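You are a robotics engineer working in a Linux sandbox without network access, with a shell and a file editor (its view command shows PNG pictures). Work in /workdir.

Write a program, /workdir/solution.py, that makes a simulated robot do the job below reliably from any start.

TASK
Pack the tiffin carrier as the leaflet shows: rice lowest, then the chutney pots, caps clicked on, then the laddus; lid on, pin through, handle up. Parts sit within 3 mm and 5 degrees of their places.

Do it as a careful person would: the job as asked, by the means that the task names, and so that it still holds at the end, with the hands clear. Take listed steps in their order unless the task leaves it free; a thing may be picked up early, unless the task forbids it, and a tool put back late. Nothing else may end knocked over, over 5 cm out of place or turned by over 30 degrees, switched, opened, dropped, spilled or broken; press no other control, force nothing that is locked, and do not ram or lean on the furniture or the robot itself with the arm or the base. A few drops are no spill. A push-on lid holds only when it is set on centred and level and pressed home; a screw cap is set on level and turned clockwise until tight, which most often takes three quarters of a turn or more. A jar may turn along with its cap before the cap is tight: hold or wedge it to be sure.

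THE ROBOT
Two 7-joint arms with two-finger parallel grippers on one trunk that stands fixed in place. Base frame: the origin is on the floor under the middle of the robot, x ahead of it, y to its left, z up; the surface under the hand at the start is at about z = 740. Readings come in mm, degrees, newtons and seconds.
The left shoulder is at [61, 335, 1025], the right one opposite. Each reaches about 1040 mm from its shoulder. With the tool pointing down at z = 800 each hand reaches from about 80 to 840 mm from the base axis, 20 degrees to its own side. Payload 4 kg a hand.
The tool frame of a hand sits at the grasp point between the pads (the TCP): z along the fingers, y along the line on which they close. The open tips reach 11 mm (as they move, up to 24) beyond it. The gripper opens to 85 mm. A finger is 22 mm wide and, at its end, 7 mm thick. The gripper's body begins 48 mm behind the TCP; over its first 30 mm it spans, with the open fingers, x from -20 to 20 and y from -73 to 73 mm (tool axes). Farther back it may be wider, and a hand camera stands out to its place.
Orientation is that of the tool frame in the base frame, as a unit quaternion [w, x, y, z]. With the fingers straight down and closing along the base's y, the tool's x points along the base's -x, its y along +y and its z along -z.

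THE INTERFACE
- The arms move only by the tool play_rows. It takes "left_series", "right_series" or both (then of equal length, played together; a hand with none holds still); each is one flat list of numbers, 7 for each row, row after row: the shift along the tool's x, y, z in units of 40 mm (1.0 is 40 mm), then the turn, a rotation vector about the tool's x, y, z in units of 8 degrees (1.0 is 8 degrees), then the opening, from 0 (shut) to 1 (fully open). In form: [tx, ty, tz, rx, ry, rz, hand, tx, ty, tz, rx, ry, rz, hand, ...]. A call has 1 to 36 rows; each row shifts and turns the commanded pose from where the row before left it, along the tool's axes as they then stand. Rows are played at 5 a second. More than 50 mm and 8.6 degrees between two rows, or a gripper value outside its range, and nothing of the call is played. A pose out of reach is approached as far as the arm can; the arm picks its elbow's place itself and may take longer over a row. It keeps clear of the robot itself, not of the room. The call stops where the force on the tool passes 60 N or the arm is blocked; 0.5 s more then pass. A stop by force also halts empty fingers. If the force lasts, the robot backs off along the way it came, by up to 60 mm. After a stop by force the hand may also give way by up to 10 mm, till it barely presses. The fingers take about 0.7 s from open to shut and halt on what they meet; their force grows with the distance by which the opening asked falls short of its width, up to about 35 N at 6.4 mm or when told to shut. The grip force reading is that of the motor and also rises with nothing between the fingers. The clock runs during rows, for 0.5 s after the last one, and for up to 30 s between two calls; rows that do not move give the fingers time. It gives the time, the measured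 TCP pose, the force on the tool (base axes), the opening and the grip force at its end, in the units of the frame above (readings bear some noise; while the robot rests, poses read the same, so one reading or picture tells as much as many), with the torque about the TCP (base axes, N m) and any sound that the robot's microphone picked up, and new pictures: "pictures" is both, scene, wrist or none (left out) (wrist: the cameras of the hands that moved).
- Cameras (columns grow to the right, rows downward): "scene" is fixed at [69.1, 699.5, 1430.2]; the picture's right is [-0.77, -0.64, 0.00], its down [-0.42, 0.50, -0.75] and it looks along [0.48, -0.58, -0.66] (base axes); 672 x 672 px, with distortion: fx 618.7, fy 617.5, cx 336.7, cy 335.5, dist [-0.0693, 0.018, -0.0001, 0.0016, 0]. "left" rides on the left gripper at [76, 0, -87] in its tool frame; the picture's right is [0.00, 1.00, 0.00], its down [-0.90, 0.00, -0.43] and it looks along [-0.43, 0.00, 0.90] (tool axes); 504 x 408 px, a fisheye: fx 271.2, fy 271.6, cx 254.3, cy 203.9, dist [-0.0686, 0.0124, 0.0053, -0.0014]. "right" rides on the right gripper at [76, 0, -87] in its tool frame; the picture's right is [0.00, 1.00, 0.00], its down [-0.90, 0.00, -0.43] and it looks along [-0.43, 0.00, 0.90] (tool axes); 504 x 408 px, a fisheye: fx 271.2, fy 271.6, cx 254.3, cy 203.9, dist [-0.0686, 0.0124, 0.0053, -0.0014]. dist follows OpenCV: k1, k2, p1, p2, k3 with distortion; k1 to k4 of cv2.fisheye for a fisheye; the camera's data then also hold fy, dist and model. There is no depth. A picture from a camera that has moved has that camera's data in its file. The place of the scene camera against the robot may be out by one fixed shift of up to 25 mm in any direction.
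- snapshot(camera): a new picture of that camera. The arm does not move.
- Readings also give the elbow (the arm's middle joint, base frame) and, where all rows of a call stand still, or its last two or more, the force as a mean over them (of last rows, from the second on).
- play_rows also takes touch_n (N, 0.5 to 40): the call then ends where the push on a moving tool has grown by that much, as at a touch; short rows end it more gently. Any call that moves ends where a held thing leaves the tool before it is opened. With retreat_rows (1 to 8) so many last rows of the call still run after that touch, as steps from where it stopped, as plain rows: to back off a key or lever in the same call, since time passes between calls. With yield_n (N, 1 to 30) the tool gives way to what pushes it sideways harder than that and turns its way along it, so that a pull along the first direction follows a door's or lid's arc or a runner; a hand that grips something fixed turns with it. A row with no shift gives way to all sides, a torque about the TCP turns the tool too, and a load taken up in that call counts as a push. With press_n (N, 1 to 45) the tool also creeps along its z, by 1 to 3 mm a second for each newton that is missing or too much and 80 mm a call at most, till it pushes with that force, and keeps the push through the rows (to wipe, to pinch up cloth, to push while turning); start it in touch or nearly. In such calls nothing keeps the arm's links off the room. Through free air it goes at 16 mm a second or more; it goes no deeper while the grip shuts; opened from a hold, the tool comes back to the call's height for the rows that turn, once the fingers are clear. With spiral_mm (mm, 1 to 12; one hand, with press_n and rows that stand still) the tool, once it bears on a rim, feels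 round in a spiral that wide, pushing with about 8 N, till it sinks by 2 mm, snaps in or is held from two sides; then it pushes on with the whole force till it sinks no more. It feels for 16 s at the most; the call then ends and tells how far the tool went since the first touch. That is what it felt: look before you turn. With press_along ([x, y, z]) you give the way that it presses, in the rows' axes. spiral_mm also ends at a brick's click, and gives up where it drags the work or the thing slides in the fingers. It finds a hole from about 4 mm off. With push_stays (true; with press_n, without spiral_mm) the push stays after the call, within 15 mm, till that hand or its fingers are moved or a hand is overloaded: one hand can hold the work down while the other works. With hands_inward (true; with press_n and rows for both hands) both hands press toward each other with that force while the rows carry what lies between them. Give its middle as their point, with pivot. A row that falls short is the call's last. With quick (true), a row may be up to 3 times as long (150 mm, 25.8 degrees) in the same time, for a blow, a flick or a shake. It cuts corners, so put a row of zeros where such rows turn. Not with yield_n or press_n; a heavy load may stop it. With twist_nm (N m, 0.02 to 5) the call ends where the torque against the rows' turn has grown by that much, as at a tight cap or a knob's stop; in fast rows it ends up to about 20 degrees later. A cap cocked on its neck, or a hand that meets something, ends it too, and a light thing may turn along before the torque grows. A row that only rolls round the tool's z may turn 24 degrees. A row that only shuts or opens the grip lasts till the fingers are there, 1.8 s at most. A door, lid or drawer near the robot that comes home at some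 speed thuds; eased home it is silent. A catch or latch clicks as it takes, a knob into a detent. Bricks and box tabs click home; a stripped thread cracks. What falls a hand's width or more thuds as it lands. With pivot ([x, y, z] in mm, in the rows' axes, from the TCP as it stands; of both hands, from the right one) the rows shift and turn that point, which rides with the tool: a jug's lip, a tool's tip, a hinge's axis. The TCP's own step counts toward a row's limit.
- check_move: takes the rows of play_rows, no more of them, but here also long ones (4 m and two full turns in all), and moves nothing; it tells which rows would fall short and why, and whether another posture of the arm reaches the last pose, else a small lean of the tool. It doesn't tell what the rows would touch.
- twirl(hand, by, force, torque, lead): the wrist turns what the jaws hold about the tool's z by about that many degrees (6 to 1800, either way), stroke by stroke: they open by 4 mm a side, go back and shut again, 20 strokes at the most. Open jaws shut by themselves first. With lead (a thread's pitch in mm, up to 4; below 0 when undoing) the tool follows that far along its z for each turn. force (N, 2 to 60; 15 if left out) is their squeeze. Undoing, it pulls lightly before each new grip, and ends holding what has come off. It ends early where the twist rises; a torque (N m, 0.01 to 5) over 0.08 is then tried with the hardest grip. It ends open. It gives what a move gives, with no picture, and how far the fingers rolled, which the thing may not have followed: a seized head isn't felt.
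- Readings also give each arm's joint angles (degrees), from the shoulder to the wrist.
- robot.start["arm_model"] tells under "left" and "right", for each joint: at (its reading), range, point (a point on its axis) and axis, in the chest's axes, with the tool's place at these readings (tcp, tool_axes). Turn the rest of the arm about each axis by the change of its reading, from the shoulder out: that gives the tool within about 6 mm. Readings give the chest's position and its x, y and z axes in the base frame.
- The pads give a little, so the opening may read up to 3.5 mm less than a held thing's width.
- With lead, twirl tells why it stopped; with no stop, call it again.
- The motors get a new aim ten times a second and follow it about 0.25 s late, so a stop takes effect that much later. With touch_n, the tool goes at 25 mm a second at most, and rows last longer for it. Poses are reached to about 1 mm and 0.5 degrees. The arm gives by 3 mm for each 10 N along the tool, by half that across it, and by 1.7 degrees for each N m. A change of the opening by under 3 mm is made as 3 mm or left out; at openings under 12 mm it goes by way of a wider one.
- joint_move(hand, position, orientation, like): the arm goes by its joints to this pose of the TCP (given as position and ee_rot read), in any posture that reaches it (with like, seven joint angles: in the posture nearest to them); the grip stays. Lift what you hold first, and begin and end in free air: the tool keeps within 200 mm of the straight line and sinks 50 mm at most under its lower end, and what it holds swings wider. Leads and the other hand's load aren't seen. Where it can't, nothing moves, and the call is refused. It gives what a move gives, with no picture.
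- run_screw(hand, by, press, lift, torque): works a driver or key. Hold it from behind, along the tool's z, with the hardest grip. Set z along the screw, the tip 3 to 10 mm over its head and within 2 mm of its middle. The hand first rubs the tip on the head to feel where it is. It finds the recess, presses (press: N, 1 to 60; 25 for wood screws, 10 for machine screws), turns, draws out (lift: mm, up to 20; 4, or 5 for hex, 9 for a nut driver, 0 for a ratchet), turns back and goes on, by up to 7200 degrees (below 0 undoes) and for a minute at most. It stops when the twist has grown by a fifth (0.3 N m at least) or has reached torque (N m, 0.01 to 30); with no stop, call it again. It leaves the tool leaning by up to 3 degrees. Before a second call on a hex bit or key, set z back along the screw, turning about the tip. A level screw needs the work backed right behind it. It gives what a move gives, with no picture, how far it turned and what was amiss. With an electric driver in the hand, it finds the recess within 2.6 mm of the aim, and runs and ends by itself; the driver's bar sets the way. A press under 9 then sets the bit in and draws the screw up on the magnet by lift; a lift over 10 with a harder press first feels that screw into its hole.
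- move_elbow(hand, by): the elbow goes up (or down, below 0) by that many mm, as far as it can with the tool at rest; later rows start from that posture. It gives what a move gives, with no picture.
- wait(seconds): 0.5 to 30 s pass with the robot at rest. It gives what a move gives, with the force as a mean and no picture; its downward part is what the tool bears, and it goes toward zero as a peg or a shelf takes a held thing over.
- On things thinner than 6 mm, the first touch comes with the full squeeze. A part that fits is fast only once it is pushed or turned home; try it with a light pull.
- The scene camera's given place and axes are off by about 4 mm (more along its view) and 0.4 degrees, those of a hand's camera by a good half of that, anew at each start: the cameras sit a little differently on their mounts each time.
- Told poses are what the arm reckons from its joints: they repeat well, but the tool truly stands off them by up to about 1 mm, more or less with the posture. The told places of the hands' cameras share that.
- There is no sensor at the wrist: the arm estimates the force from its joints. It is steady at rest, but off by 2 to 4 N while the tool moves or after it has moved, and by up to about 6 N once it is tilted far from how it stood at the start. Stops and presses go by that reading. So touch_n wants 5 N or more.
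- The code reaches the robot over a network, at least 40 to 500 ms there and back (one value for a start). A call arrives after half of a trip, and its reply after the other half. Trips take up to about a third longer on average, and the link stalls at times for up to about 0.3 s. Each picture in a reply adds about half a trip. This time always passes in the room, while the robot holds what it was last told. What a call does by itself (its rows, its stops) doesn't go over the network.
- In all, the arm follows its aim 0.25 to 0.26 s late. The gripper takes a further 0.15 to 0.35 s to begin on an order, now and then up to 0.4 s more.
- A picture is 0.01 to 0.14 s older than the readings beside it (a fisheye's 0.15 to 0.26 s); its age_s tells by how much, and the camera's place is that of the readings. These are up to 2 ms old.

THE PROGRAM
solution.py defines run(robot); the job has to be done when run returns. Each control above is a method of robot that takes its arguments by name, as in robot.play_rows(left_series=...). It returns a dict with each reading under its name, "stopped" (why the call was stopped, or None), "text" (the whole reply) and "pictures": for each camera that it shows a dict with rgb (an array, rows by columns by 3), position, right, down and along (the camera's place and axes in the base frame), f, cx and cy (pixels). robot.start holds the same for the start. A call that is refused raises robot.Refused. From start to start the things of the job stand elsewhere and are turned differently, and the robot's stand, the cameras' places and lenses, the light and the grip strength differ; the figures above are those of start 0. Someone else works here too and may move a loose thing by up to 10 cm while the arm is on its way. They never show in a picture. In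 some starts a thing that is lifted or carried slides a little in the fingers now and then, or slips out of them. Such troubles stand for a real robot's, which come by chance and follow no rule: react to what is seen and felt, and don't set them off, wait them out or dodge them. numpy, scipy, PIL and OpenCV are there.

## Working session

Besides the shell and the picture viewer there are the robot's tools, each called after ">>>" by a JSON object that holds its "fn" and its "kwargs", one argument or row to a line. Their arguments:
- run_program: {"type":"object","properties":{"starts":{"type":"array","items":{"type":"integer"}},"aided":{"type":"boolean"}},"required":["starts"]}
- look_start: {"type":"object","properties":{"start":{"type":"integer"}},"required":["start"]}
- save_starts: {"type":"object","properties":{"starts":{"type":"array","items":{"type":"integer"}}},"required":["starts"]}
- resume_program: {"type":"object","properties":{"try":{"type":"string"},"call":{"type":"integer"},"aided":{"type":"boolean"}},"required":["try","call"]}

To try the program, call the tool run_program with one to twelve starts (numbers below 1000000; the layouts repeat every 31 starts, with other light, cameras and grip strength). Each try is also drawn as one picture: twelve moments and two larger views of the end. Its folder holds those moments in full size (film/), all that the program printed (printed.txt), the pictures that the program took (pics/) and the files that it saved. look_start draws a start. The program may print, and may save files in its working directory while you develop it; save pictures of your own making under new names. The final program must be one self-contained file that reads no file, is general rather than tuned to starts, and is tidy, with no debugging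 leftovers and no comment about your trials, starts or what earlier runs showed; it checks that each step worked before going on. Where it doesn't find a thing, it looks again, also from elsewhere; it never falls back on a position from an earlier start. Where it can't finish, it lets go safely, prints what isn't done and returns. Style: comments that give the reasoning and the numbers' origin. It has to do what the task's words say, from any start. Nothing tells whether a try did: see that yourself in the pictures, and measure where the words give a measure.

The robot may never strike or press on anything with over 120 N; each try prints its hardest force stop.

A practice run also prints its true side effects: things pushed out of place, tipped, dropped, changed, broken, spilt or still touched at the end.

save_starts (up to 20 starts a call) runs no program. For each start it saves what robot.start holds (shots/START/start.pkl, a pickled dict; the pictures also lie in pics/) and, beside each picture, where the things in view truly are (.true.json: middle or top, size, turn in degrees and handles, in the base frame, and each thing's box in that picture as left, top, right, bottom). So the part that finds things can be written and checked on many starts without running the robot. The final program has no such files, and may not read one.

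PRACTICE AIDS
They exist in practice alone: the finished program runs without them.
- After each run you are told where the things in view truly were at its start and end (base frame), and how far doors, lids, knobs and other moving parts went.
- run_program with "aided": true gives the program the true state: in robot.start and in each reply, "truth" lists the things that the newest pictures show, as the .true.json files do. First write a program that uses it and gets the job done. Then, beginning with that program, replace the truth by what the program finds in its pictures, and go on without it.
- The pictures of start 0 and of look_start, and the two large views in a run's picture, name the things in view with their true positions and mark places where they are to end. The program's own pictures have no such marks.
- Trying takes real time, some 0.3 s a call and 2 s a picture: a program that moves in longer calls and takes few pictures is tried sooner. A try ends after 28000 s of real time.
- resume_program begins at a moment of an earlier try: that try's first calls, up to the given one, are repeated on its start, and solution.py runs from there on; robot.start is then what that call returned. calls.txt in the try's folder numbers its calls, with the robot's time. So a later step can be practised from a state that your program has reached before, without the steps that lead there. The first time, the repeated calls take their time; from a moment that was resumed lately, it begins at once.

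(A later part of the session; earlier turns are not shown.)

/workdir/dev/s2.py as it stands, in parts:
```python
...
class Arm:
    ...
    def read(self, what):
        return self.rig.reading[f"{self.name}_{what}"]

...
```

>>> {"fn": "run_program", "kwargs": {
  "starts": [1,2,3,5,6,7],
  "aided": true
}}

```text
start 1: the program ran to its end; ended at 1291 s after 558 calls; force stops 0; side effects: tiffin pin on the floor; picture: runs/025_start1/film.png
truly, at the start (base frame, mm): tiffin frame middle [573.0, -39.0, 843.0], turned -93.0 degrees; rice tier middle [515.0, 140.0, 767.0], turned 180.0 degrees; tiffin tier middle [769.0, 151.0, 767.0], turned -77.0 degrees; tiffin tier middle [704.0, 408.0, 767.0], turned -95.0 degrees; chutney pot middle [447.0, -38.0, 755.0], turned -170.0 degrees; chutney pot middle [567.0, -329.0, 755.0], turned 81.0 degrees; chutney pot middle [524.0, -451.0, 755.0], turned 95.0 degrees; laddu middle [725.0, -98.0, 759.0], turned 90.0 degrees; laddu middle [670.0, -533.0, 759.0], turned -157.0 degrees; laddu middle [523.0, -168.0, 759.0], turned -15.0 degrees; laddu middle [740.0, -433.0, 759.0], turned -172.0 degrees; tiffin lid middle [502.0, 398.0, 755.0], turned -149.0 degrees; locking pin middle [747.0, -317.0, 746.0], turned 42.0 degrees; blue pot cap middle [608.0, -172.0, 745.0], turned -42.0 degrees; blue pot cap middle [510.0, -249.0, 745.0], turned -107.0 degrees; blue pot cap middle [427.0, -416.0, 745.0], turned 75.0 degrees
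truly, at the end (base frame, mm): tiffin frame middle [600.0, -9.0, 843.0], turned -83.0 degrees; rice tier middle [600.0, -10.0, 771.0], turned 118.0 degrees; tiffin tier middle [602.0, -8.0, 870.0], turned -37.0 degrees; tiffin tier middle [601.0, -9.0, 820.0], turned -9.0 degrees; tiffin lid middle [603.0, -7.0, 908.0], turned -89.0 degrees; locking pin middle [-36.0, -460.0, 6.0], turned -42.0 degrees
truly, parts that move: tiffin handle turns from -100 (shut) to 0 (open) degrees: -100 at the start, -100 to -100 on the way, -100 at the end
the pin has slid in the fingers
the right arm was stopped: stopped in row 20 (right hand): the arm was blocked (hand on something outside); the commanded pose is now the measured one
the right arm was stopped: stopped in row 19 (right hand): the held thing left the tool; the commanded pose is now the measured one
the right arm was stopped: out of reach
the right arm was stopped: out of reach
the right arm was stopped: out of reach
the right arm was stopped: out of reach
the right arm was stopped: out of reach
the right arm was stopped: out of reach
the right arm was stopped: out of reach
Not done: pin, handle
ric1.0 ric1.4 tie2.2 tie0.0 gre0.5 red0.9 whi1.8 cap3.8 cap1.8 cap0.5 cap3.0 cap1.2 cap1.0 tie1.4 tie1.0 lad1.5 lad2.5 lad1.5 lad0.8 lad1.5 lid0.0 real 1116s

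start 2: the program ran to its end; ended at 2149 s after 873 calls; force stops 0; side effects: none; picture: runs/025_start2/film.png
truly, at the start (base frame, mm): tiffin frame middle [600.0, -42.0, 843.0], turned -93.0 degrees; rice tier middle [452.0, 154.0, 767.0], turned 19.0 degrees; tiffin tier middle [636.0, 127.0, 767.0], turned -94.0 degrees; tiffin tier middle [641.0, 325.0, 767.0], turned -85.0 degrees; chutney pot middle [446.0, -320.0, 755.0], turned 159.0 degrees; chutney pot middle [464.0, -100.0, 755.0], turned -61.0 degrees; chutney pot middle [765.0, -339.0, 755.0], turned -122.0 degrees; laddu middle [511.0, -242.0, 759.0], turned 55.0 degrees; laddu middle [723.0, -107.0, 759.0], turned 5.0 degrees; laddu middle [550.0, -442.0, 759.0], turned 45.0 degrees; laddu middle [493.0, -508.0, 759.0], turned -96.0 degrees; tiffin lid middle [457.0, 351.0, 755.0], turned -72.0 degrees; locking pin middle [794.0, -95.0, 746.0], turned 82.0 degrees; blue pot cap middle [846.0, -43.0, 745.0], turned 117.0 degrees; blue pot cap middle [609.0, -267.0, 745.0], turned 4.0 degrees; blue pot cap middle [446.0, -432.0, 745.0], turned 179.0 degrees
truly, at the end (base frame, mm): tiffin frame middle [600.0, -42.0, 843.0], turned -93.0 degrees; rice tier middle [601.0, -41.0, 770.0], turned -147.0 degrees; tiffin tier middle [601.0, -43.0, 820.0], turned -104.0 degrees; tiffin tier middle [600.0, -43.0, 870.0], turned 51.0 degrees; tiffin lid middle [602.0, -43.0, 908.0], turned -17.0 degrees; locking pin middle [782.0, -93.0, 746.0], turned 87.0 degrees
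truly, parts that move: tiffin handle turns from -100 (shut) to 0 (open) degrees: -100 at the start, -100 to -100 on the way, -100 at the end
the laddu is no longer where it was
the right arm was stopped: stopped in row 1 (right hand): the held thing left the tool; the commanded pose is now the measured one
the lid has slid in the fingers
the right arm was stopped: stopped in row 6 (right hand): the held thing left the tool; the commanded pose is now the measured one
the pin can't be brought to its place
the pin can't be brought to its place
the pin can't be brought to its place
the pin can't be brought to its place
the pin can't be brought to its place
the pin can't be brought to its place
Not done: pin, handle
ric0.0 tie1.0 gre0.5 red0.7 whi1.3 cap2.0 cap1.6 cap0.6 cap0.6 cap1.6 cap0.7 cap3.6 cap0.7 cap1.4 tie1.0 lad0.8 lad1.3 lad1.9 lad0.4 lad1.7 lad0.4 lad2.6 lad2.3 lid2.2 real 1733s

start 3: the program ran to its end; ended at 2149 s after 926 calls; force stops 0; side effects: none; picture: runs/025_start3/film.png
truly, at the start (base frame, mm): tiffin frame middle [649.0, -23.0, 843.0], turned 157.0 degrees; rice tier middle [509.0, 176.0, 767.0], turned -89.0 degrees; tiffin tier middle [672.0, 165.0, 767.0], turned -89.0 degrees; tiffin tier middle [688.0, 336.0, 767.0], turned -100.0 degrees; chutney pot middle [480.0, 40.0, 755.0], turned -127.0 degrees; chutney pot middle [478.0, -95.0, 755.0], turned -27.0 degrees; chutney pot middle [481.0, -177.0, 755.0], turned 93.0 degrees; laddu middle [718.0, -511.0, 759.0], turned 173.0 degrees; laddu middle [632.0, -164.0, 759.0], turned 66.0 degrees; laddu middle [803.0, -239.0, 759.0], turned 86.0 degrees; laddu middle [463.0, -424.0, 759.0], turned -38.0 degrees; tiffin lid middle [500.0, 419.0, 755.0],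 turned -106.0 degrees; locking pin middle [551.0, -411.0, 746.0], turned -107.0 degrees; blue pot cap middle [816.0, -313.0, 745.0], turned -123.0 degrees; blue pot cap middle [526.0, -294.0, 745.0], turned -148.0 degrees; blue pot cap middle [607.0, -393.0, 745.0], turned -113.0 degrees
truly, at the end (base frame, mm): tiffin frame middle [614.0, -27.0, 843.0], turned -83.0 degrees; rice tier middle [614.0, -26.0, 771.0], turned -162.0 degrees; tiffin tier middle [615.0, -27.0, 870.0], turned 20.0 degrees; tiffin tier middle [616.0, -27.0, 820.0], turned 8.0 degrees; tiffin lid middle [615.0, -27.0, 908.0], turned -45.0 degrees; locking pin middle [649.0, -380.0, 746.0], turned 150.0 degrees
the right arm was stopped: stopped in row 5 (right hand): the held thing left the tool; the commanded pose is now the measured one
the pin has slid in the fingers
the pin has slid in the fingers
the right arm was stopped: stopped in row 4 (right hand): the held thing left the tool; the commanded pose is now the measured one
the pin has slid in the fingers
the pin has slid in the fingers
the pin has slid in the fingers
the pin has slid in the fingers
Not done: pin, handle
ric1.0 tie1.0 gre0.5 red0.9 whi1.0 cap3.2 cap1.9 cap1.8 cap0.9 cap3.0 cap1.3 cap1.3 cap2.0 tie3.0 tie1.0 lad0.6 lad2.0 lad2.0 lad0.6 lad1.6 lad2.5 lad2.6 lid1.0 real 1759s

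start 5: the program ran to its end; ended at 2474 s after 1063 calls; force stops 0; side effects: tiffin laddu on the floor; picture: runs/025_start5/film.png
truly, at the start (base frame, mm): tiffin frame middle [558.0, -32.0, 843.0], turned -97.0 degrees; rice tier middle [479.0, 235.0, 767.0], turned -107.0 degrees; tiffin tier middle [678.0, 148.0, 767.0], turned -93.0 degrees; tiffin tier middle [686.0, 381.0, 767.0], turned -90.0 degrees; chutney pot middle [826.0, 11.0, 755.0], turned -94.0 degrees; chutney pot middle [546.0, -164.0, 755.0], turned 35.0 degrees; chutney pot middle [425.0, -449.0, 755.0], turned -8.0 degrees; laddu middle [429.0, 46.0, 759.0], turned 118.0 degrees; laddu middle [679.0, 22.0, 759.0], turned 175.0 degrees; laddu middle [428.0, -135.0, 759.0], turned 137.0 degrees; laddu middle [628.0, -415.0, 759.0], turned 25.0 degrees; tiffin lid middle [519.0, 471.0, 755.0], turned 2.0 degrees; locking pin middle [730.0, -303.0, 746.0], turned -87.0 degrees; blue pot cap middle [531.0, -491.0, 745.0], turned -115.0 degrees; blue pot cap middle [440.0, -281.0, 745.0], turned -85.0 degrees; blue pot cap middle [537.0, -332.0, 745.0], turned 103.0 degrees
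truly, at the end (base frame, mm): tiffin frame middle [558.0, -33.0, 843.0], turned -87.0 degrees; rice tier middle [557.0, -34.0, 771.0], turned 161.0 degrees; tiffin tier middle [557.0, -33.0, 821.0], turned -110.0 degrees; tiffin tier middle [558.0, -33.0, 870.0], turned 2.0 degrees; laddu middle [528.0, -6.0, 868.0], turned -25.0 degrees; laddu middle [126.0, 946.0, 19.0], turned 176.0 degrees; laddu middle [585.0, -4.0, 868.0], turned 69.0 degrees; laddu middle [588.0, -60.0, 868.0], turned -106.0 degrees; tiffin lid middle [519.0, 471.0, 755.0], turned 2.0 degrees; locking pin middle [730.0, -303.0, 746.0], turned -87.0 degrees
truly, parts that move: tiffin handle turns from -100 (shut) to 0 (open) degrees: -100 at the start, -100 to -100 on the way, -100 at the end
the right arm was stopped: stopped in row 6 (right hand): the held thing left the tool; the commanded pose is now the measured one
the right arm was stopped: stopped in row 22 (right hand): the held thing left the tool; the commanded pose is now the measured one
the cap does not click
the cap does not come to rest at its height
the cap does not come to rest at its height
the right arm was stopped: stopped in row 8 (right hand): the held thing left the tool; the commanded pose is now the measured one
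the left arm was stopped: stopped in row 5 (left hand): the held thing left the tool; the commanded pose is now the measured one
not found: laddu
not found: laddu
Not done: laddu, lid, pin, handle
ric1.0 ric1.0 tie1.4 gre1.9 red3.0 whi2.2 whi0.6 cap3.7 cap1.2 cap4.4 cap1.0 cap1.6 cap2.2 cap1.5 cap2.1 tie0.0 lad1.9 lad0.4 lad0.8 lad0.4 real 2130s

start 6: the program ran to its end; ended at 1617 s after 688 calls; force stops 0; side effects: none; picture: runs/025_start6/film.png
truly, at the start (base frame, mm): tiffin frame middle [677.0, 53.0, 843.0], turned -26.0 degrees; rice tier middle [473.0, 264.0, 767.0], turned -85.0 degrees; tiffin tier middle [658.0, 260.0, 767.0], turned -95.0 degrees; tiffin tier middle [666.0, 467.0, 767.0], turned 124.0 degrees; chutney pot middle [436.0, 130.0, 755.0], turned -18.0 degrees; chutney pot middle [419.0, -170.0, 755.0], turned -143.0 degrees; chutney pot middle [602.0, -201.0, 755.0], turned -107.0 degrees; laddu middle [825.0, -80.0, 759.0], turned 94.0 degrees; laddu middle [515.0, 111.0, 759.0], turned -149.0 degrees; laddu middle [443.0, -10.0, 759.0], turned 136.0 degrees; laddu middle [657.0, -307.0, 759.0], turned 162.0 degrees; tiffin lid middle [463.0, 512.0, 755.0], turned 95.0 degrees; locking pin middle [763.0, -231.0, 746.0], turned 75.0 degrees; blue pot cap middle [431.0, -326.0, 745.0], turned 159.0 degrees; blue pot cap middle [538.0, -305.0, 745.0], turned 124.0 degrees; blue pot cap middle [632.0, -407.0, 745.0], turned -102.0 degrees
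truly, at the end (base frame, mm): tiffin frame middle [610.0, -10.0, 843.0], turned -76.0 degrees; tiffin tier middle [611.0, -11.0, 870.0], turned 46.0 degrees; tiffin lid middle [611.0, -11.0, 908.0], turned 163.0 degrees; locking pin middle [612.0, -12.0, 927.0], turned -75.0 degrees
truly, parts that move: tiffin handle turns from -100 (shut) to 0 (open) degrees: -100 at the start, -100 to -0.7 on the way, -3.3 at the end
the rice tier is no longer where it was
the right arm was stopped: stopped in row 1 (right hand): the held thing left the tool; the commanded pose is now the measured one
the right arm was stopped: stopped in row 10 (right hand): the held thing left the tool; the commanded pose is now the measured one
the fingers missed the laddu
ric1.0 tie1.0 tie1.4 gre0.6 red1.4 whi0.5 cap3.2 cap1.4 cap2.8 cap2.0 cap3.9 cap1.9 cap1.5 tie1.0 lad0.4t71 lad0.6 lad2.4 lad1.2 lad1.2 lid1.0 pin1.4 real 1366s

start 7: the program ran to its end; ended at 2098 s after 788 calls; force stops 0; side effects: tiffin pin on the floor; picture: runs/025_start7/film.png
truly, at the start (base frame, mm): tiffin frame middle [543.0, 18.0, 843.0], turned -89.0 degrees; rice tier middle [468.0, 183.0, 767.0], turned -88.0 degrees; tiffin tier middle [702.0, 150.0, 767.0], turned -88.0 degrees; tiffin tier middle [674.0, 396.0, 767.0], turned -117.0 degrees; chutney pot middle [469.0, -461.0, 755.0], turned 99.0 degrees; chutney pot middle [712.0, -65.0, 755.0], turned 111.0 degrees; chutney pot middle [536.0, -264.0, 755.0], turned -176.0 degrees; laddu middle [807.0, -84.0, 759.0], turned 152.0 degrees; laddu middle [394.0, -403.0, 759.0], turned 115.0 degrees; laddu middle [413.0, 21.0, 759.0], turned 99.0 degrees; laddu middle [799.0, -226.0, 759.0], turned 55.0 degrees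; tiffin lid middle [482.0, 369.0, 755.0], turned -86.0 degrees; locking pin middle [573.0, -391.0, 746.0], turned 173.0 degrees; blue pot cap middle [521.0, -162.0, 745.0], turned -93.0 degrees; blue pot cap middle [445.0, -317.0, 745.0], turned 109.0 degrees; blue pot cap middle [590.0, -542.0, 745.0], turned 80.0 degrees
truly, at the end (base frame, mm): tiffin frame middle [499.0, -42.0, 843.0], turned -80.0 degrees; rice tier middle [499.0, -41.0, 770.0], turned -158.0 degrees; tiffin tier middle [499.0, -42.0, 820.0], turned -69.0 degrees; tiffin tier middle [499.0, -41.0, 870.0], turned 24.0 degrees; tiffin lid middle [498.0, -41.0, 908.0], turned -21.0 degrees; locking pin middle [297.0, -414.0, 6.0], turned -177.0 degrees; tiffin handle middle [581.0, -28.0, 925.0], turned to -100.0 degrees (shut -100.0, open 0.0)
truly, parts that move: tiffin handle turns from -100 (shut) to 0 (open) degrees: -100 at the start, -100 to -100 on the way, -100 at the end
the frame is no longer where it was
the right arm was stopped: stopped in row 6 (right hand): the held thing left the tool; the commanded pose is now the measured one
the fingers missed the cap
the right arm was stopped: stopped in row 6 (right hand): the held thing left the tool; the commanded pose is now the measured one
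the pin has slid in the fingers
the right arm was stopped: stopped in row 25 (right hand): the held thing left the tool; the commanded pose is now the measured one
the right arm was stopped: out of reach
the right arm was stopped: out of reach
the right arm was stopped: out of reach
the right arm was stopped: out of reach
the right arm was stopped: out of reach
the right arm was stopped: out of reach
Not done: pin, handle
ric1.0 ric0.0 tie2.2 tie1.0 gre1.0 red1.2 whi1.5 cap2.9 cap3.2 cap0.3 cap3.1 cap1.1 cap1.4 cap1.4 tie2.2 tie1.4 lad2.0 lad1.1 lad1.2 lad1.1 lad1.3 lad2.1 lad0.8 lid3.0 lid1.4 real 1694s
```

```bash
cd /workdir/runs; for s in 1 6 7; do echo "== $s"; awk '/take pin/{f=1} f' 025_start$s/dev.txt | cut -c1-220 | head -48; done
```

```text
== 1
#510 take pin right [ 814.5 -255.2] lean15  t=1180 real=1004
#512   fit pin h309 s0.49 d[-0.2 -0.3  0. ] e[-0.9  0.7 -0.2]/-0.2d 
#514   fit pin h89 s0.42 d[ 0.5 -0.5  0. ] e[ 0.1 -0.3 -0.2]/0.1d 
#516   fit pin h28 s0.41 d[-0.1 -0.2  0. ] e[ 0.5 -1.  -0.2]/0.6d 
#518   close w16.4 f33.7 off[0.1 0.  0.3]
#519 leave pin t=1198
#521   look load e[ 0.1  1.4 18.2]/0.0d w16.4 slid12.2 raw12.2
#524   look load e[ 0.   0.5 47.2]/0.1d w16.8 slid27.1 raw14.9
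#526   set_down [0.3 1.4 8.6] 
#530   fit frame h280 s0.35 d[0.9 0.7 0. ] e[-0.9  0.3  0.5]/-0.5d 
#530   overview cam[  0.9  -4.1 387.4] yaw-90 lean20
#530 take pin right [ 546. -247.] lean30  t=1224 real=1044
#532   fit pin h310 s0.38 d[0.4 2.8 0. ] e[ 0.1  0.3 -0.2]/-0.2d 
#534   fit pin h87 s0.40 d[-0.3  0.2  0. ] e[-0.2  0.5 -0.2]/-0.2d 
#536   fit pin h28 s0.30 d[-0.1 -2.1  0. ] e[-0.4 -1.5 -0.2]/-0.2d 
#538   close w16.4 f22.5 off[-1.9  0.   1.5]
#539 thread pin t=1241
#542   look load e[ 0.3 -1.5 -7.1]/-0.4d w16.4 slid15.8 raw15.8
#542   fit frame h310 s0.32 d[0.7 0.2 0. ] e[-0.3  0.5  0.5]/-0.5d 
#542 TROUBLE the pin has slid in the fingers
#542 put_down  t=1248
#542 leave pin t=1248
#544   look load e[ -0.   2. -39.]/-0.4d w16.4 slid26.0 raw15.1
#547   look load e[ -0.8  -4.9 -38.1]/-0.2d w16.4 slid26.0 raw1.5
#548 TEXT ['the right wrist leant on something, up to 66 N', 'hardest press of base, trunk or arm so far: 65 N', 'stops so far: 1', 'stopped in row 20 (right hand): the arm was blocked (hand on something outside); the co
#548 TROUBLE the right arm was stopped: stopped in row 20 (right hand): the arm was blocked (hand on something outside); the commanded pose is now the measured one
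#549 TEXT ['the right wrist leant on something, up to 4 N', 'hardest press of base, trunk or arm so far: 65 N', 'stops so far: 1']
#549 leave pin t=1269
#550 TEXT ['the right upper arm leant on something, up to 4 N', 'heard: thud', 'hardest press of base, trunk or arm so far: 65 N', 'stops so far: 1', 'stopped in row 19 (right hand): the held thing left the tool; the com
#550 TROUBLE the right arm was stopped: stopped in row 19 (right hand): the held thing left the tool; the commanded pose is now the measured one
#551 TEXT ['heard: thud', 'hardest press of base, trunk or arm so far: 65 N', 'stops so far: 1']
#551 survey  t=1275
#552 TEXT ['right hand out of reach, approached as far as the arm can: row 5 (row 5: joint 6 at its end (1 is at the shoulder); short by 21.0 mm and 0.0 degrees)', 'hardest press of base, trunk or arm so far: 65 N', 'sto
#552 TROUBLE the right arm was stopped: out of reach
#552 put_down  t=1277
#552 survey  t=1277
#553 TEXT ['right hand out of reach, approached as far as the arm can: row 5 (row 5: joint 6 at its end (1 is at the shoulder); short by 19.0 mm and 0.0 degrees)', 'hardest press of base, trunk or arm so far: 65 N', 'sto
#553 TROUBLE the right arm was stopped: out of reach
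#553 put_down  t=1280
#553 survey  t=1280
#554 TEXT ['right hand out of reach, approached as far as the arm can: row 7 (row 7: joint 6 at its end (1 is at the shoulder); short by 38.0 mm and 0.0 degrees)', 'hardest press of base, trunk or arm so far: 65 N', 'sto
#554 TROUBLE the right arm was stopped: out of reach
#554 put_down  t=1282
#554 survey  t=1282
#555 TEXT ['right hand out of reach, approached as far as the arm can: row 7 (row 7: joint 6 at its end (1 is at the shoulder); short by 32.0 mm and 1.0 degrees)', 'hardest press of base, trunk or arm so far: 65 N', 'sto
#555 TROUBLE the right arm was stopped: out of reach
#555 put_down  t=1284
#555 survey  t=1284
== 6
#625 take pin right [ 785.5 -142.8] lean15  t=1473 real=1210
#627   fit pin h311 s0.47 d[0.8 0.3 0. ] e[-0.4  0.2 -0.2]/-0.0d 
#629   fit pin h88 s0.42 d[ 0.3 -0.2  0. ] e[ 0.3 -0.2 -0.2]/0.2d 
#631   fit pin h28 s0.37 d[-0.1 -0.3  0. ] e[ 0.3 -0.5 -0.2]/0.3d 
#633   close w16.7 f32.0 off[ 0.2  0.  -0. ]
#634 leave pin t=1491
#636   look load e[ -1.8   2.9 -23.8]/0.1d w16.7 slid15.8 raw15.8
#639   look load e[  1.8  -2.8 -24.3]/-0.1d w16.7 slid15.8 raw0.5
#641   set_down [0.4 0.1 2.8] 
#645   fit frame h280 s0.35 d[ 0.4 -0.3  0. ] e[0.8 0.1 0.5]/-0.1d 
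#645   overview cam[ -3.3   2.6 389.3] yaw-90 lean20
#645 take pin right [ 546. -226.] lean30  t=1516 real=1254
#647   fit pin h310 s0.39 d[ 1.8 -1.9  0. ] e[-0.4 -0.  -0.2]/0.1d 
#649   fit pin h87 s0.40 d[0.1 0.1 0. ] e[-0.2  0.1 -0.2]/0.1d 
#651   fit pin h28 s0.30 d[ 1. -1.  0.] e[ 0.9 -0.8 -0.2]/0.2d 
#653   close w16.4 f29.9 off[-1.2  0.   0.6]
#654 thread pin t=1535
#656   look load e[0.5 0.2 1.1]/-0.0d w16.4 slid0.0 raw0.4
#656   fit frame h310 s0.30 d[ 0.4 -0.7  0. ] e[ 1.2 -0.6  0.5]/-0.1d 
#658   look load e[ 0.1 -0.1  0.7]/-0.1d w16.4 slid0.0 raw0.8
#660   tipping 0.3 F[1.1 1.9 2.6] pin [185.6   1.  187. ] yaw0.0 tilt95 ftilt0
#662   tipping 0.1 F[-1.1  1.6  1.6] pin [165.9   1.1 188. ] yaw0.0 tilt95 ftilt0
#664   tipping 0.3 F[-0.4  3.6  1.7] pin [154.5   1.  189. ] yaw0.0 tilt95 ftilt0
#666   tipping 0.3 F[1.1 1.6 2.5] pin [ 38.6   1.  189. ] yaw0.0 tilt95 ftilt0
#668   tipping 0.2 F[0.8 1.7 1.7] pin [ 19.9   0.9 188. ] yaw0.0 tilt95 ftilt0
#670   tipping 0.2 F[1.2 2.1 1.7] pin [ 10.7   1.3 188. ] yaw0.0 tilt95 ftilt0
#675   find_handle -10.0
#675   fit frame h281 s0.35 d[-1.   0.6  0. ] e[ 0.2 -0.   0.5]/-0.4d 
#675   overview cam[ -1.3   2.9 390.3] yaw-90 lean20
#675   fit pin h281 s0.29 d[ 2.3 -6.   0. ] e[ 1.8 -4.9  1.5]/-0.6d 
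#675   others ri1.0 ti1.4 gr0.6 re2.0 ca0.6 ca2.0 ca1.5 ti1.0 la2.4 la1.2 la1.2 li1.0
#675   inspect seen[6.4 0.7] TRUE pin off[1.2 0.7] foot-12.5 tilt108
#675 raise_handle  t=1575
#677   find_handle -9.0
#677   fit frame h345 s0.36 d[-0.2  0.5  0. ] e[0.  0.5 0.5]/-0.9d 
#677   overview cam[ -3.    4.1 454.1] yaw-89 lean20
#686   find_handle 90.0
#686   fit frame h344 s0.22 d[ 0.6 -1.2  0. ] e[ 6.6 -1.7  0.5]/2.2d 
#686   overview cam[ -3.2   2.5 453.8] yaw-92 lean20
#688 put_down  t=1617
== 7
#704 take pin right [ 486.1 -360.1] lean0  t=1875 real=1536
#706   fit pin h310 s0.41 d[0.  1.2 0. ] e[-0.   0.3 -0.2]/0.2d 
#708   fit pin h88 s0.38 d[ 1.  -1.1  0. ] e[ 0.9 -1.1 -0.2]/0.0d 
#710   fit pin h29 s0.40 d[ 0.3 -0.6  0. ] e[ 1.3 -1.2 -0.2]/0.3d 
#712   close w16.7 f20.3 off[ 0.4  0.  -0.1]
#713 TEXT ['stopped in row 6 (right hand): the held thing left the tool; the commanded pose is now the measured one']
#713 TROUBLE the right arm was stopped: stopped in row 6 (right hand): the held thing left the tool; the commanded pose is now the measured one
#713 put_down  t=1893
#714 survey  t=1895
#746 take pin right [ 479.8 -370.4] lean0  t=1989 real=1611
#748   fit pin h310 s0.41 d[-0.1  0.3  0. ] e[ 0.3  0.3 -0.2]/-0.7d 
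#750   fit pin h89 s0.37 d[ 1.  -1.1  0. ] e[ 1.2 -1.2 -0.2]/-1.0d 
#752   fit pin h29 s0.40 d[ 0.8 -0.3  0. ] e[ 2.1 -1.  -0.2]/-0.6d 
#754   close w16.7 f20.8 off[ 0.9  0.  -0.2]
#755 leave pin t=2009
#757   look load e[  0.7   3.  -16.8]/0.1d w16.7 slid17.5 raw17.5
#760   look load e[  1.4   3.  -57.2]/-0.6d w16.7 slid37.0 raw19.5
#762   set_down [-0.1 -1.6  5.8] 
#766   fit frame h281 s0.33 d[ 0.1 -0.3  0. ] e[-0.1 -0.1  0.5]/-0.4d 
#766   overview cam[  0.5  -0.6 383.9] yaw-90 lean20
#766 take pin right [ 546. -268.] lean30  t=2037 real=1649
#768   fit pin h310 s0.36 d[-4.3 -7.5  0. ] e[-1.1 -0.6 -0.2]/-0.1d 
#770   fit pin h87 s0.37 d[1.4 0.4 0. ] e[ 0.1 -0.1 -0.2]/-0.3d 
#772   fit pin h27 s0.29 d[-0.7 -1.8  0. ] e[-0.5 -2.  -0.2]/-0.2d 
#774   close w16.5 f19.8 off[-2.1  0.   0.6]
#775 thread pin t=2058
#777   look load e[0.3 3.  0.6]/0.3d w16.5 slid0.0 raw0.3
#777   fit frame h308 s0.28 d[-0.4  1.   0. ] e[-0.4  0.9  0.5]/-0.4d 
#779   look load e[  0.1  -0.7 -14.6]/-0.6d w16.5 slid16.3 raw16.3
#779 TROUBLE the pin has slid in the fingers
#780 put_down  t=2072
#780 leave pin t=2072
#781 TEXT ['heard: thud, thud', 'stopped in row 25 (right hand): the held thing left the tool; the commanded pose is now the measured one']
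#781 TROUBLE the right arm was stopped: stopped in row 25 (right hand): the held thing left the tool; the commanded pose is now the measured one
#782 survey  t=2079
#783 TEXT ['right hand out of reach, approached as far as the arm can: row 6 (row 6: joint 6 at its end (1 is at the shoulder); short by 18.0 mm and 0.0 degrees)']
#783 TROUBLE the right arm was stopped: out of reach
#783 put_down  t=2083
#783 survey  t=2083
#784 TEXT ['right hand out of reach, approached as far as the arm can: row 9 (row 9: joint 6 at its end (1 is at the shoulder); short by 23.0 mm and 0.0 degrees)']
#784 TROUBLE the right arm was stopped: out of reach
#784 put_down  t=2086
#784 survey  t=2086
#785 TEXT ['right hand out of reach, approached as far as the arm can: row 10 (row 10: joint 6 at its end (1 is at the shoulder); short by 25.0 mm and 0.0 degrees)']
#785 TROUBLE the right arm was stopped: out of reach
#785 put_down  t=2089
#785 survey  t=2089
#786 TEXT ['right hand out of reach, approached as far as the arm can: row 10 (row 10: joint 6 at its end (1 is at the shoulder); short by 23.0 mm and 0.0 degrees)']
```

View /workdir/runs/025_start6/film.png

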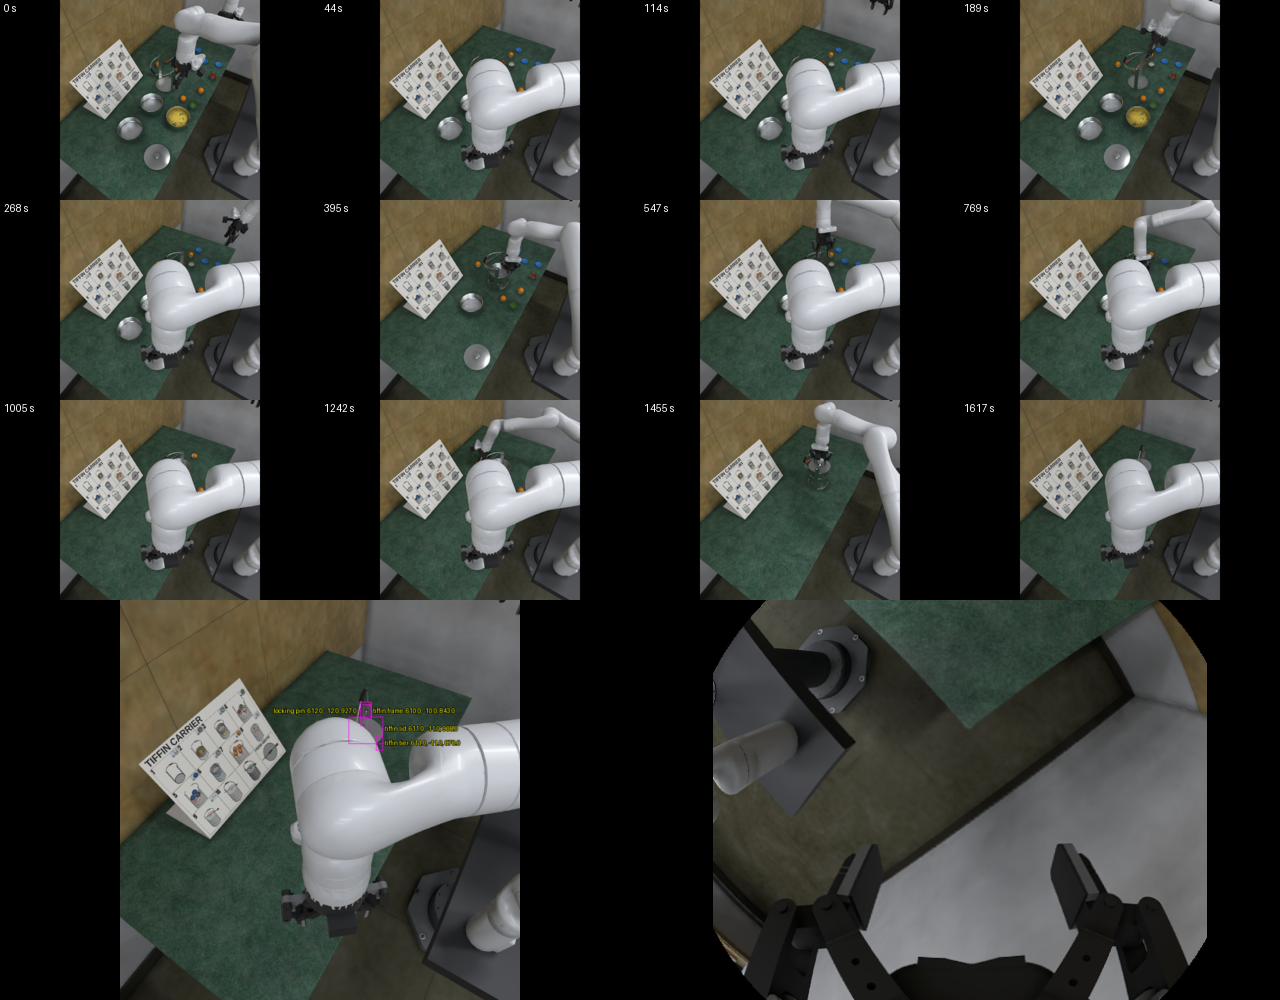

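```bash
cd /workdir/runs && for s in 1 2 3 5 6 7; do echo "== $s"; grep -E "TROUBLE|^#[0-9]+ take|slid[1-9]|EARLY|thud|leant" 025_start$s/dev.txt | grep -B1 -E "TROUBLE|slid[1-9]|EARLY|thud|leant" | grep -v "^--" | sed -e 's/the commanded pose is now the measured one//; s/the right arm was stopped: stopped in//; s/real=.*//' | grep -v "TEXT \['stopped" | awk '/take pin/{exit} {print}' | cut -c1-130; done
```

```text
== 1
#109 take tier left [702.6 406.2] lean0  t=297 
#120   look load e[-1.2  0.3 -0.8] tilt1 w3.6 slid3.0 raw3.0
#123   look load e[-0.5  0.3 -0.8] w3.6 slid3.0 raw2.3
#392 take laddu right [ 738.9 -432.9] lean20  t=936 
#404 TROUBLE  row 3 (right hand): the held thing left the tool; 
#426 TROUBLE  row 3 (right hand): the held thing left the tool; 
#458 take laddu right [722.9 -98. ] lean11  t=1067 
#469 TROUBLE  row 3 (right hand): the held thing left the tool; 
#487 take lid left [501.2 397.4] lean0  t=1129 
#501   look load e[-1.2 -1.7  0.1] w26.8 slid3.0 raw3.0
== 2
#49 take rice tier right [452.9 153.2] lean0  t=163 
#60   look load e[-0.1 -0.4 -3.5] tilt1 w3.2 slid5.0 raw5.0
#64   look load e[-0.7 -0.5 -3.9] tilt1 w3.2 slid5.0 raw0.5
#218 take cap right [ 608.4 -267.7] lean15  t=583 
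#232   look load e[ 0.1 -2.5 -2.1] w52.4 slid2.8 raw2.8
#295 take cap right [ 567. -331.] lean15  t=772 
#307   look load e[ 0.6  0.8 -2.3] tilt5 w51.1 slid6.2 raw6.2
#310   look load e[ 0.4  1.2 -3.1] tilt5 w50.7 slid6.2 raw0.8
#347 take laddu right [ 491.3 -507.5] lean20  t=898 
#366   look load e[-1.  -1.1 -3.3] w40.5 slid3.0 raw3.0
#388 take laddu right [ 547.8 -442. ] lean20  t=982 
#393 TROUBLE the laddu is no longer where it was
#506 take laddu right [ 721.4 -108. ] lean25 slant t=1254 
#520 TROUBLE  row 1 (right hand): the held thing left the tool; 
#602 take lid left [456.8 351.1] lean0  t=1475 
#616   look load e[0.6 0.  0.7] w26.4 slid7.4 raw7.4
#616 TROUBLE the lid has slid in the fingers
#619   look load e[ 0.4  0.3 -0.2] w26.4 slid7.4 raw0.1
#622   look load e[ 0.3  0.2 -0.7] w26.4 slid7.4 raw0.4
== 3
#69 take rice tier right [508.5 176.1] lean0  t=184 
#81   look load e[-0.6  1.  -3. ] tilt1 w4.0 slid3.9 raw3.9
#85   look load e[-0.1  1.3 -3.3] w4.0 slid3.9 raw0.3
#360 take laddu right [ 717.6 -509.1] lean20  t=850 
#369 TROUBLE  row 3 (right hand): the held thing left the tool; 
#390 TROUBLE  row 3 (right hand): the held thing left the tool; 
#397 take laddu right [ 461.8 -423. ] lean20  t=923 
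#411 TROUBLE  row 3 (right hand): the held thing left the tool; 
#419   look load e[-0.8  1.  -0.4] tilt6 w38.4 slid3.3 raw3.3
#422   look load e[-0.3  0.8 -0.3] tilt6 w38.4 slid3.3 raw0.4
#444 take laddu right [ 803.  -238.1] lean20  t=1017 
#455 TROUBLE  row 3 (right hand): the held thing left the tool; 
#470 take laddu right [ 632.7 -162.4] lean11  t=1069 
#502 TROUBLE  row 3 (right hand): the held thing left the tool; 
#517 TROUBLE  row 3 (right hand): the held thing left the tool; 
#518 TROUBLE  row 5 (right hand): the held thing left the tool; 
== 5
#72 take rice tier right [478.  234.9] lean0  t=200 
#84   look load e[ 0.5 -0.7 -2.7] tilt1 w4.0 slid6.4 raw6.4
#88   look load e[ 0.6 -0.7  0.5] tilt1 w3.6 slid6.4 raw1.2
#107 take tier right [676.7 148. ] lean0  t=283 
#116 TROUBLE  row 6 (right hand): the held thing left the tool; 
#288 take cap right [ 537.4 -330.7] lean15  t=690 
#299 TEXT ['heard: thud', 'stopped in row 22 (right hand): the held thing left the tool; ']
#299 TROUBLE  row 22 (right hand): the held thing left the tool; 
#369 take cap right [ 627.8 -194.2] lean15  t=898 
#387   set_down [0.3 0.9 7.5] EARLY
#394   look load e[0.5 0.3 4. ] tilt175 w52.4 slid6.4 raw6.4
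#397   set_down [ 0.5  0.9 12.7] EARLY
#401   look load e[ 0.1  1.  -0.7] tilt178 w52.4 slid1.4 raw5.0
#404   look load e[ 0.1  0.4 -1.4] tilt177 w52.4 slid1.4 raw0.4
#407   set_down [0.6 0.2 7.8] EARLY
#410   look load e[-0.1  0.8 -0.6] tilt178 w52.4 slid1.4 raw0.3
#413   look load e[ 0.1  0.  -1.1] tilt178 w52.4 slid1.4 raw0.2
#424 TROUBLE the cap does not click
#428   look load e[ -1.2  -1.8 -27.5] tilt178 w51.7 slid5.0 raw3.7
#431   look load e[ -1.1  -1.9 -23.7] tilt179 w51.7 slid9.1 raw4.1
#467 take cap right [ 524.7 -517.9] lean15  t=1113 
#484   set_down [0.1 0.8 8.6] EARLY
#490   look load e[0.4 1.2 5.2] tilt180 w52.0 slid5.1 raw5.1
#494   set_down [ 0.3  0.1 13.5] EARLY
#497   look load e[ 0.   0.8 -0.8] tilt180 w52.0 slid1.0 raw6.1
#500   look load e[ 0.1  0.4 -0.4] tilt179 w52.0 slid1.0 raw0.3
#503   set_down [-0.3 -0.3  7.4] EARLY
#506   look load e[ 0.9  1.2 -0.5] tilt180 w52.0 slid1.0 raw0.1
#509   look load e[ 0.3  1.1 -0.2] tilt180 w52.0 slid1.0 raw1.0
#512   set_down [0.8 0.3 7.5] EARLY
#513 TROUBLE the cap does not come to rest at its height
#516   look load e[ 0.2  1.2 -0.7] tilt180 w52.0 slid1.0 raw0.6
#519   look load e[ 0.6  0.8 -0.2] tilt180 w52.0 slid1.0 raw0.7
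#555 take cap right [ 525.  -521.8] lean10  t=1314 
#570   look load e[-0.2  0.4  3.4] tilt180 w53.3 slid3.2 raw3.2
#573   set_down [ 0.2  0.8 11.5] EARLY
#582   set_down [0.4 0.3 8. ] EARLY
#591   set_down [ 0.4 -0.   8. ] EARLY
#600   set_down [0.4 0.1 8. ] EARLY
#601 TROUBLE the cap does not come to rest at its height
#602 TEXT ['heard: thud', 'stopped in row 8 (right hand): the held thing left the tool; ']
#602 TROUBLE  row 8 (right hand): the held thing left the tool; 
#635 take cap right [ 531.1 -239.5] lean10  t=1500 
#650   look load e[0.1 0.6 5.3] w52.4 slid5.1 raw5.1
#653   set_down [0.3 0.1 6.8] EARLY
#660   look load e[0.3 1.  3.7] w52.4 slid3.4 raw3.9
#664   set_down [0.4 0.2 5.7] EARLY
#668   look load e[ 0.3  1.  -1.6] tilt2 w52.4 slid1.3 raw4.7
#671   look load e[0.2 0.6 3.4] tilt2 w52.4 slid3.7 raw4.9
#674   set_down [0.4 0.5 5.7] EARLY
#678   look load e[ 0.   0.5 -1.2] tilt2 w52.4 slid1.6 raw5.2
#681   look load e[0.7 0.1 3. ] tilt1 w52.4 slid3.0 raw4.5
#729 take tier left [685.8 380.7] lean0  t=1714 
#741   look load e[-0.5 -0.2 -2.2] w4.0 slid2.6 raw2.6
#744   look load e[-1.   0.6 -2.2] w4.0 slid2.6 raw1.9
#753 take laddu right [ 627.9 -414.2] lean20  t=1768 
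#784 TROUBLE  row 3 (right hand): the held thing left the tool; 
#791 take laddu right [ 427.6 -135. ] lean20  t=1844 
#800 TROUBLE  row 3 (right hand): the held thing left the tool; 
#842 take laddu left [678.   21.9] lean25 slant t=1952 
#854 TROUBLE the left arm was stopped: stopped in row 3 (left hand): the held thing left the tool; 
#865 take laddu left [546. 215.] lean20  t=1996 
#875 TROUBLE the left arm was stopped: stopped in row 3 (left hand): the held thing left the tool; 
#876 TROUBLE the left arm was stopped: stopped in row 5 (left hand): the held thing left the tool; 
#880 TEXT ['heard: thud, thud']
#969 TROUBLE not found: laddu
#1061 TROUBLE not found: laddu
== 6
#72 take rice tier right [472.9 263.7] lean0  t=201 
#77 TROUBLE the rice tier is no longer where it was
#110 take rice tier right [504.  310.2] lean0  t=300 
#122   look load e[ 0.9 -0.5 -2.6] w3.7 slid3.2 raw3.2
#126   look load e[ 0.5 -1.5 -1.8] tilt1 w3.7 slid3.2 raw2.5
#393 take laddu right [ 656.3 -307.6] lean20  t=972 
#408 TROUBLE  row 1 (right hand): the held thing left the tool; 
#409 TEXT ['heard: thud', 'stopped in row 10 (right hand): the held thing left the tool; ']
#409 TROUBLE  row 10 (right hand): the held thing left the tool; 
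#442 take laddu right [ 619.6 -307.1] lean20  t=1078 
#468 TROUBLE the fingers missed the laddu
#544 take laddu right [442.7  -9.9] lean20  t=1304 
#565   look load e[-0.7 -0.2 -2.8] w39.1 slid2.5 raw2.5
== 7
#49 take frame left [542.7  18.3] lean0  t=169 
#52 TROUBLE the frame is no longer where it was
#151 take green pot right [ 469.8 -461. ] lean6  t=451 
#160 TROUBLE  row 6 (right hand): the held thing left the tool; 
#260 take cap right [ 590.3 -541.9] lean6  t=735 
#275   look load e[ 0.1 -0.1 -0.1] tilt3 w51.6 slid4.5 raw4.5
#313 TROUBLE  row 2 (right hand): the held thing left the tool; 
#315 TROUBLE the fingers missed the cap
#525 take laddu right [ 799.  -225.7] lean20  t=1446 
#536 TROUBLE  row 3 (right hand): the held thing left the tool; 
#570 take laddu right [808.  -84.8] lean20  t=1546 
#579 TROUBLE  row 3 (right hand): the held thing left the tool; 
#582 TROUBLE  row 3 (right hand): the held thing left the tool; 
```

```bash
cd /workdir/runs && cat > ../dev/lg.py <<'EOF'
import sys,re
run,a,b=sys.argv[1],int(sys.argv[2]),int(sys.argv[3])
L=open(f'/workdir/runs/{run}/log.txt').read().split('\n')
for h,t in zip(L[::2],L[1::2]):
    n=int(h.split()[0][1:])
    if a<=n<=b:
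        g=lambda k:(re.search(k+r': ([^|]*)',t) or [0,''])[1].strip()
        x=[l.strip() for l in t.split('|') if not l.strip().startswith(('left_','right_','clock'))]
        print(h[:90].replace("'",""),g('position'),'F',g('_force'),'w',g('grip_width'),'f',g('finger_force'),' '.join(x)[:70])
EOF
python ../dev/lg.py 025_start5 850 882; echo; python ../dev/lg.py 025_start6 398 410; echo;  python ../dev/lg.py 025_start3 495 520
```

```text
#850 play_rows {left_series: 3} [680.4, 27.5, 773.4] F [1.3, 0.8, 2.0] w 40.3 f 0.0 
#851 play_rows {left_series: 3} [680.4, 27.6, 773.4] F [1.2, 0.8, 1.9] w 46.4 f 0.0 
#852 play_rows {left_series: 3} [680.4, 27.5, 773.4] F [1.2, 0.8, 2.1] w 39.6 f 0.1 
#853 play_rows {left_series: 3} [680.4, 27.5, 773.4] F [1.2, 0.8, 2.0] w 46.4 f 0.0 
#854 play_rows {left_series: 3} [680.4, 27.6, 773.5] F [1.2, 0.8, 2.1] w 43.9 f 1.3 stopped in row 3 (left hand): the held thing left the tool; the comman
#855 play_rows {left_series: 5} [680.5, 27.6, 773.5] F [1.3, 0.7, 2.0] w 39.6 f 3.1 
#856 snapshot {camera: left}  F  w  f  taken
#857 play_rows {left_series: 14} [656.7, 146.1, 1020.1] F [1.8, 0.9, 0.1] w 39.6 f 3.1 
#858 play_rows {left_series: 8} [547.1, 216.3, 1019.4] F [0.8, 0.7, 2.2] w 39.6 f 2.4 
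#859 snapshot {camera: left}  F  w  f  taken
#860 play_rows {left_series: 9} [547.8, 215.8, 833.1] F [0.0, 0.6, 1.7] w 39.6 f 2.4 
#861 play_rows {left_series: 8, touch_n: 6} [547.0, 216.6, 808.3] F [0.8, -0.1, 1.5] w 39.6 f 3.1 
#862 snapshot {camera: left}  F  w  f  taken
#863 play_rows {left_series: 15, touch_n: 6} [547.0, 216.6, 773.9] F [0.2, 1.3, 2.0] w 39.6 f 2.6 
#864 play_rows {left_series: 3} [547.0, 216.6, 773.9] F [0.1, 1.4, 2.3] w 46.1 f 0.0 
#865 play_rows {left_series: 14} [547.2, 217.6, 1020.3] F [2.8, 0.1, 2.1] w 46.1 f 0.0 
#866 play_rows {left_series: 26} [548.0, 220.2, 1020.0] F [-0.2, 1.2, 2.6] w 59.9 f 0.1 
#867 move_elbow {hand: left, by: 150} [548.0, 220.2, 1020.1] F [-0.1, 0.3, 2.6] w 59.9 f 0.1 left hand out of reach, approached as far as the arm can: row 1
#868 snapshot {camera: left}  F  w  f  taken
#869 play_rows {left_series: 11} [542.8, 216.0, 833.6] F [0.1, 1.6, 1.8] w 59.9 f 0.0 
#870 snapshot {camera: left}  F  w  f  taken
#871 play_rows {left_series: 15, touch_n: 6} [543.8, 217.0, 773.2] F [0.1, 1.0, 0.7] w 59.9 f 0.1 
#872 snapshot {camera: left}  F  w  f  taken
#873 play_rows {left_series: 3} [543.9, 217.0, 773.4] F [-0.1, 1.1, 0.9] w 40.3 f 0.9 
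#874 play_rows {left_series: 3} [543.9, 217.0, 773.4] F [0.0, 1.1, 0.8] w 46.4 f 0.0 
#875 play_rows {left_series: 3} [544.0, 217.2, 773.6] F [0.0, 1.1, 0.9] w 45.5 f 1.3 stopped in row 3 (left hand): the held thing left the tool; the comman
#876 play_rows {left_series: 5} [544.1, 217.1, 773.4] F [0.0, 1.1, 0.9] w 41.2 f 1.5 stopped in row 5 (left hand): the held thing left the tool; the comman
#877 play_rows {left_series: 14} [543.8, 217.1, 1020.4] F [2.2, 0.0, -0.4] w 40.3 f 2.1 
#878 play_rows {left_series: 8} [449.6, 239.7, 1110.2] F [0.4, -0.7, 1.0] w 40.3 f 1.7 
#879 joint_move {hand: left, position: [366.41777724759123, 587.0150438746157, 1130. [366.6, 587.2, 1129.9] F [1.8, 1.7, 1.7] w 40.3 f 2.3 
#880 play_rows {left_series: 14} [411.7, 472.0, 1039.8] F [1.3, 2.8, 1.9] w 85.1 f 0.0 heard: thud, thud
#881 snapshot {camera: left}  F  w  f  taken
#882 play_rows {left_series: 11} [615.8, 556.2, 1039.1] F [1.0, 0.9, 1.0] w 85.1 f 0.1 

#398 play_rows {right_series: 15, touch_n: 6} [658.8, -311.8, 774.0] F [0.5, 0.7, 0.8] w 60.5 f 0.2 
#399 snapshot {camera: right}  F  w  f  taken
#400 play_rows {right_series: 3} [658.8, -311.8, 774.1] F [0.8, 1.0, 0.9] w 40.3 f 0.1 
#401 play_rows {right_series: 3} [658.8, -311.8, 774.1] F [0.7, 1.0, 0.7] w 46.5 f 0.1 
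#402 play_rows {right_series: 3} [658.8, -311.8, 774.1] F [1.0, 0.8, 0.9] w 39.7 f 0.9 
#403 play_rows {right_series: 3} [658.8, -311.8, 774.1] F [0.2, 1.2, 0.9] w 46.5 f 0.1 
#404 play_rows {right_series: 3} [658.9, -311.8, 774.1] F [0.8, 1.0, 0.9] w 39.7 f 2.4 
#405 play_rows {right_series: 3} [658.8, -311.8, 774.1] F [0.5, 1.1, 0.9] w 45.9 f 0.0 
#406 play_rows {right_series: 3} [658.9, -312.0, 774.4] F [0.8, 1.2, 1.0] w 39.7 f 41.5 
#407 snapshot {camera: right}  F  w  f  taken
#408 play_rows {right_series: 14} [658.6, -312.2, 777.4] F [2.6, 0.3, 0.7] w 39.7 f 9.9 stopped in row 1 (right hand): the held thing left the tool; the comma
#409 play_rows {right_series: 36} [658.2, -312.0, 964.1] F [0.5, -1.8, 1.1] w 37.5 f 0.1 heard: thud stopped in row 10 (right hand): the held thing left the to
#410 play_rows {right_series: 3} [658.1, -312.1, 964.0] F [0.7, -2.3, 0.7] w 46.5 f 0.1 

#495 play_rows {right_series: 13} [588.8, -56.6, 1019.2] F [0.2, 0.2, 1.2] w 45.9 f 0.1 
#496 play_rows {right_series: 2} [590.5, -57.6, 987.5] F [-0.6, 0.0, 1.8] w 45.9 f 0.1 
#497 play_rows {right_series: 24, touch_n: 6} [590.5, -55.8, 884.5] F [-0.1, 0.6, 0.5] w 45.9 f 0.0 
#498 play_rows {right_series: 3} [590.5, -55.8, 884.5] F [-0.1, 0.6, 0.5] w 40.0 f 0.0 
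#499 play_rows {right_series: 3} [590.5, -55.8, 884.6] F [-0.1, 0.6, 0.5] w 45.9 f 0.1 
#500 play_rows {right_series: 3} [590.5, -55.8, 884.5] F [-0.1, 0.6, 0.5] w 39.7 f 0.5 
#501 play_rows {right_series: 3} [590.5, -55.8, 884.5] F [-0.1, 0.6, 0.5] w 46.5 f 0.0 
#502 play_rows {right_series: 3} [590.6, -55.8, 884.7] F [-0.1, 0.5, 0.3] w 39.7 f 3.6 stopped in row 3 (right hand): the held thing left the tool; the comma
#503 play_rows {right_series: 5} [590.6, -55.8, 884.7] F [-0.1, 0.5, 0.5] w 39.7 f 3.1 
#504 play_rows {right_series: 6} [591.2, -54.3, 886.2] F [0.6, -0.4, -0.4] w 39.7 f 3.1 
#505 play_rows {right_series: 4, touch_n: 6} [591.4, -55.3, 886.0] F [0.0, -0.9, 0.2] w 39.7 f 2.8 
#506 play_rows {right_series: 3} [591.6, -55.4, 885.5] F [-0.5, 0.0, 0.5] w 45.9 f 0.0 
#507 play_rows {right_series: 9} [591.2, -56.2, 1020.2] F [-0.7, 0.5, -0.3] w 45.9 f 0.1 
#508 play_rows {right_series: 13} [573.2, -27.9, 1020.8] F [0.1, 0.7, 3.6] w 85.2 f 0.1 
#509 snapshot {camera: right}  F  w  f  taken
#510 play_rows {right_series: 13} [591.5, -56.0, 1019.0] F [-1.2, 1.5, 1.5] w 45.9 f 0.1 
#511 play_rows {right_series: 2} [590.9, -54.4, 987.6] F [0.1, 0.8, 1.3] w 45.9 f 0.0 
#512 play_rows {right_series: 24, touch_n: 6} [591.3, -56.1, 884.9] F [-1.6, 1.9, 0.8] w 45.9 f 0.0 
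#513 play_rows {right_series: 3} [591.3, -56.0, 885.0] F [-1.5, 1.8, 0.8] w 40.0 f 0.1 
#514 play_rows {right_series: 3} [591.3, -56.0, 885.0] F [-1.6, 1.9, 0.8] w 45.9 f 0.0 
#515 play_rows {right_series: 3} [591.3, -56.0, 885.0] F [-1.4, 1.8, 0.9] w 39.1 f 0.6 
#516 play_rows {right_series: 3} [591.3, -56.0, 885.0] F [-1.6, 1.8, 0.9] w 45.9 f 0.0 
#517 play_rows {right_series: 3} [591.2, -56.0, 884.8] F [-1.2, 1.2, 0.5] w 39.1 f 3.0 stopped in row 3 (right hand): the held thing left the tool; the comma
#518 play_rows {right_series: 5} [591.2, -56.0, 884.9] F [-1.1, 1.2, 0.5] w 46.5 f 1.1 stopped in row 5 (right hand): the held thing left the tool; the comma
#519 play_rows {right_series: 3} [591.1, -55.9, 885.0] F [-1.1, 1.3, 0.5] w 45.9 f 0.1 
#520 play_rows {right_series: 9} [591.1, -56.0, 1019.5] F [-0.9, 0.9, 1.2] w 45.6 f 0.0 
```

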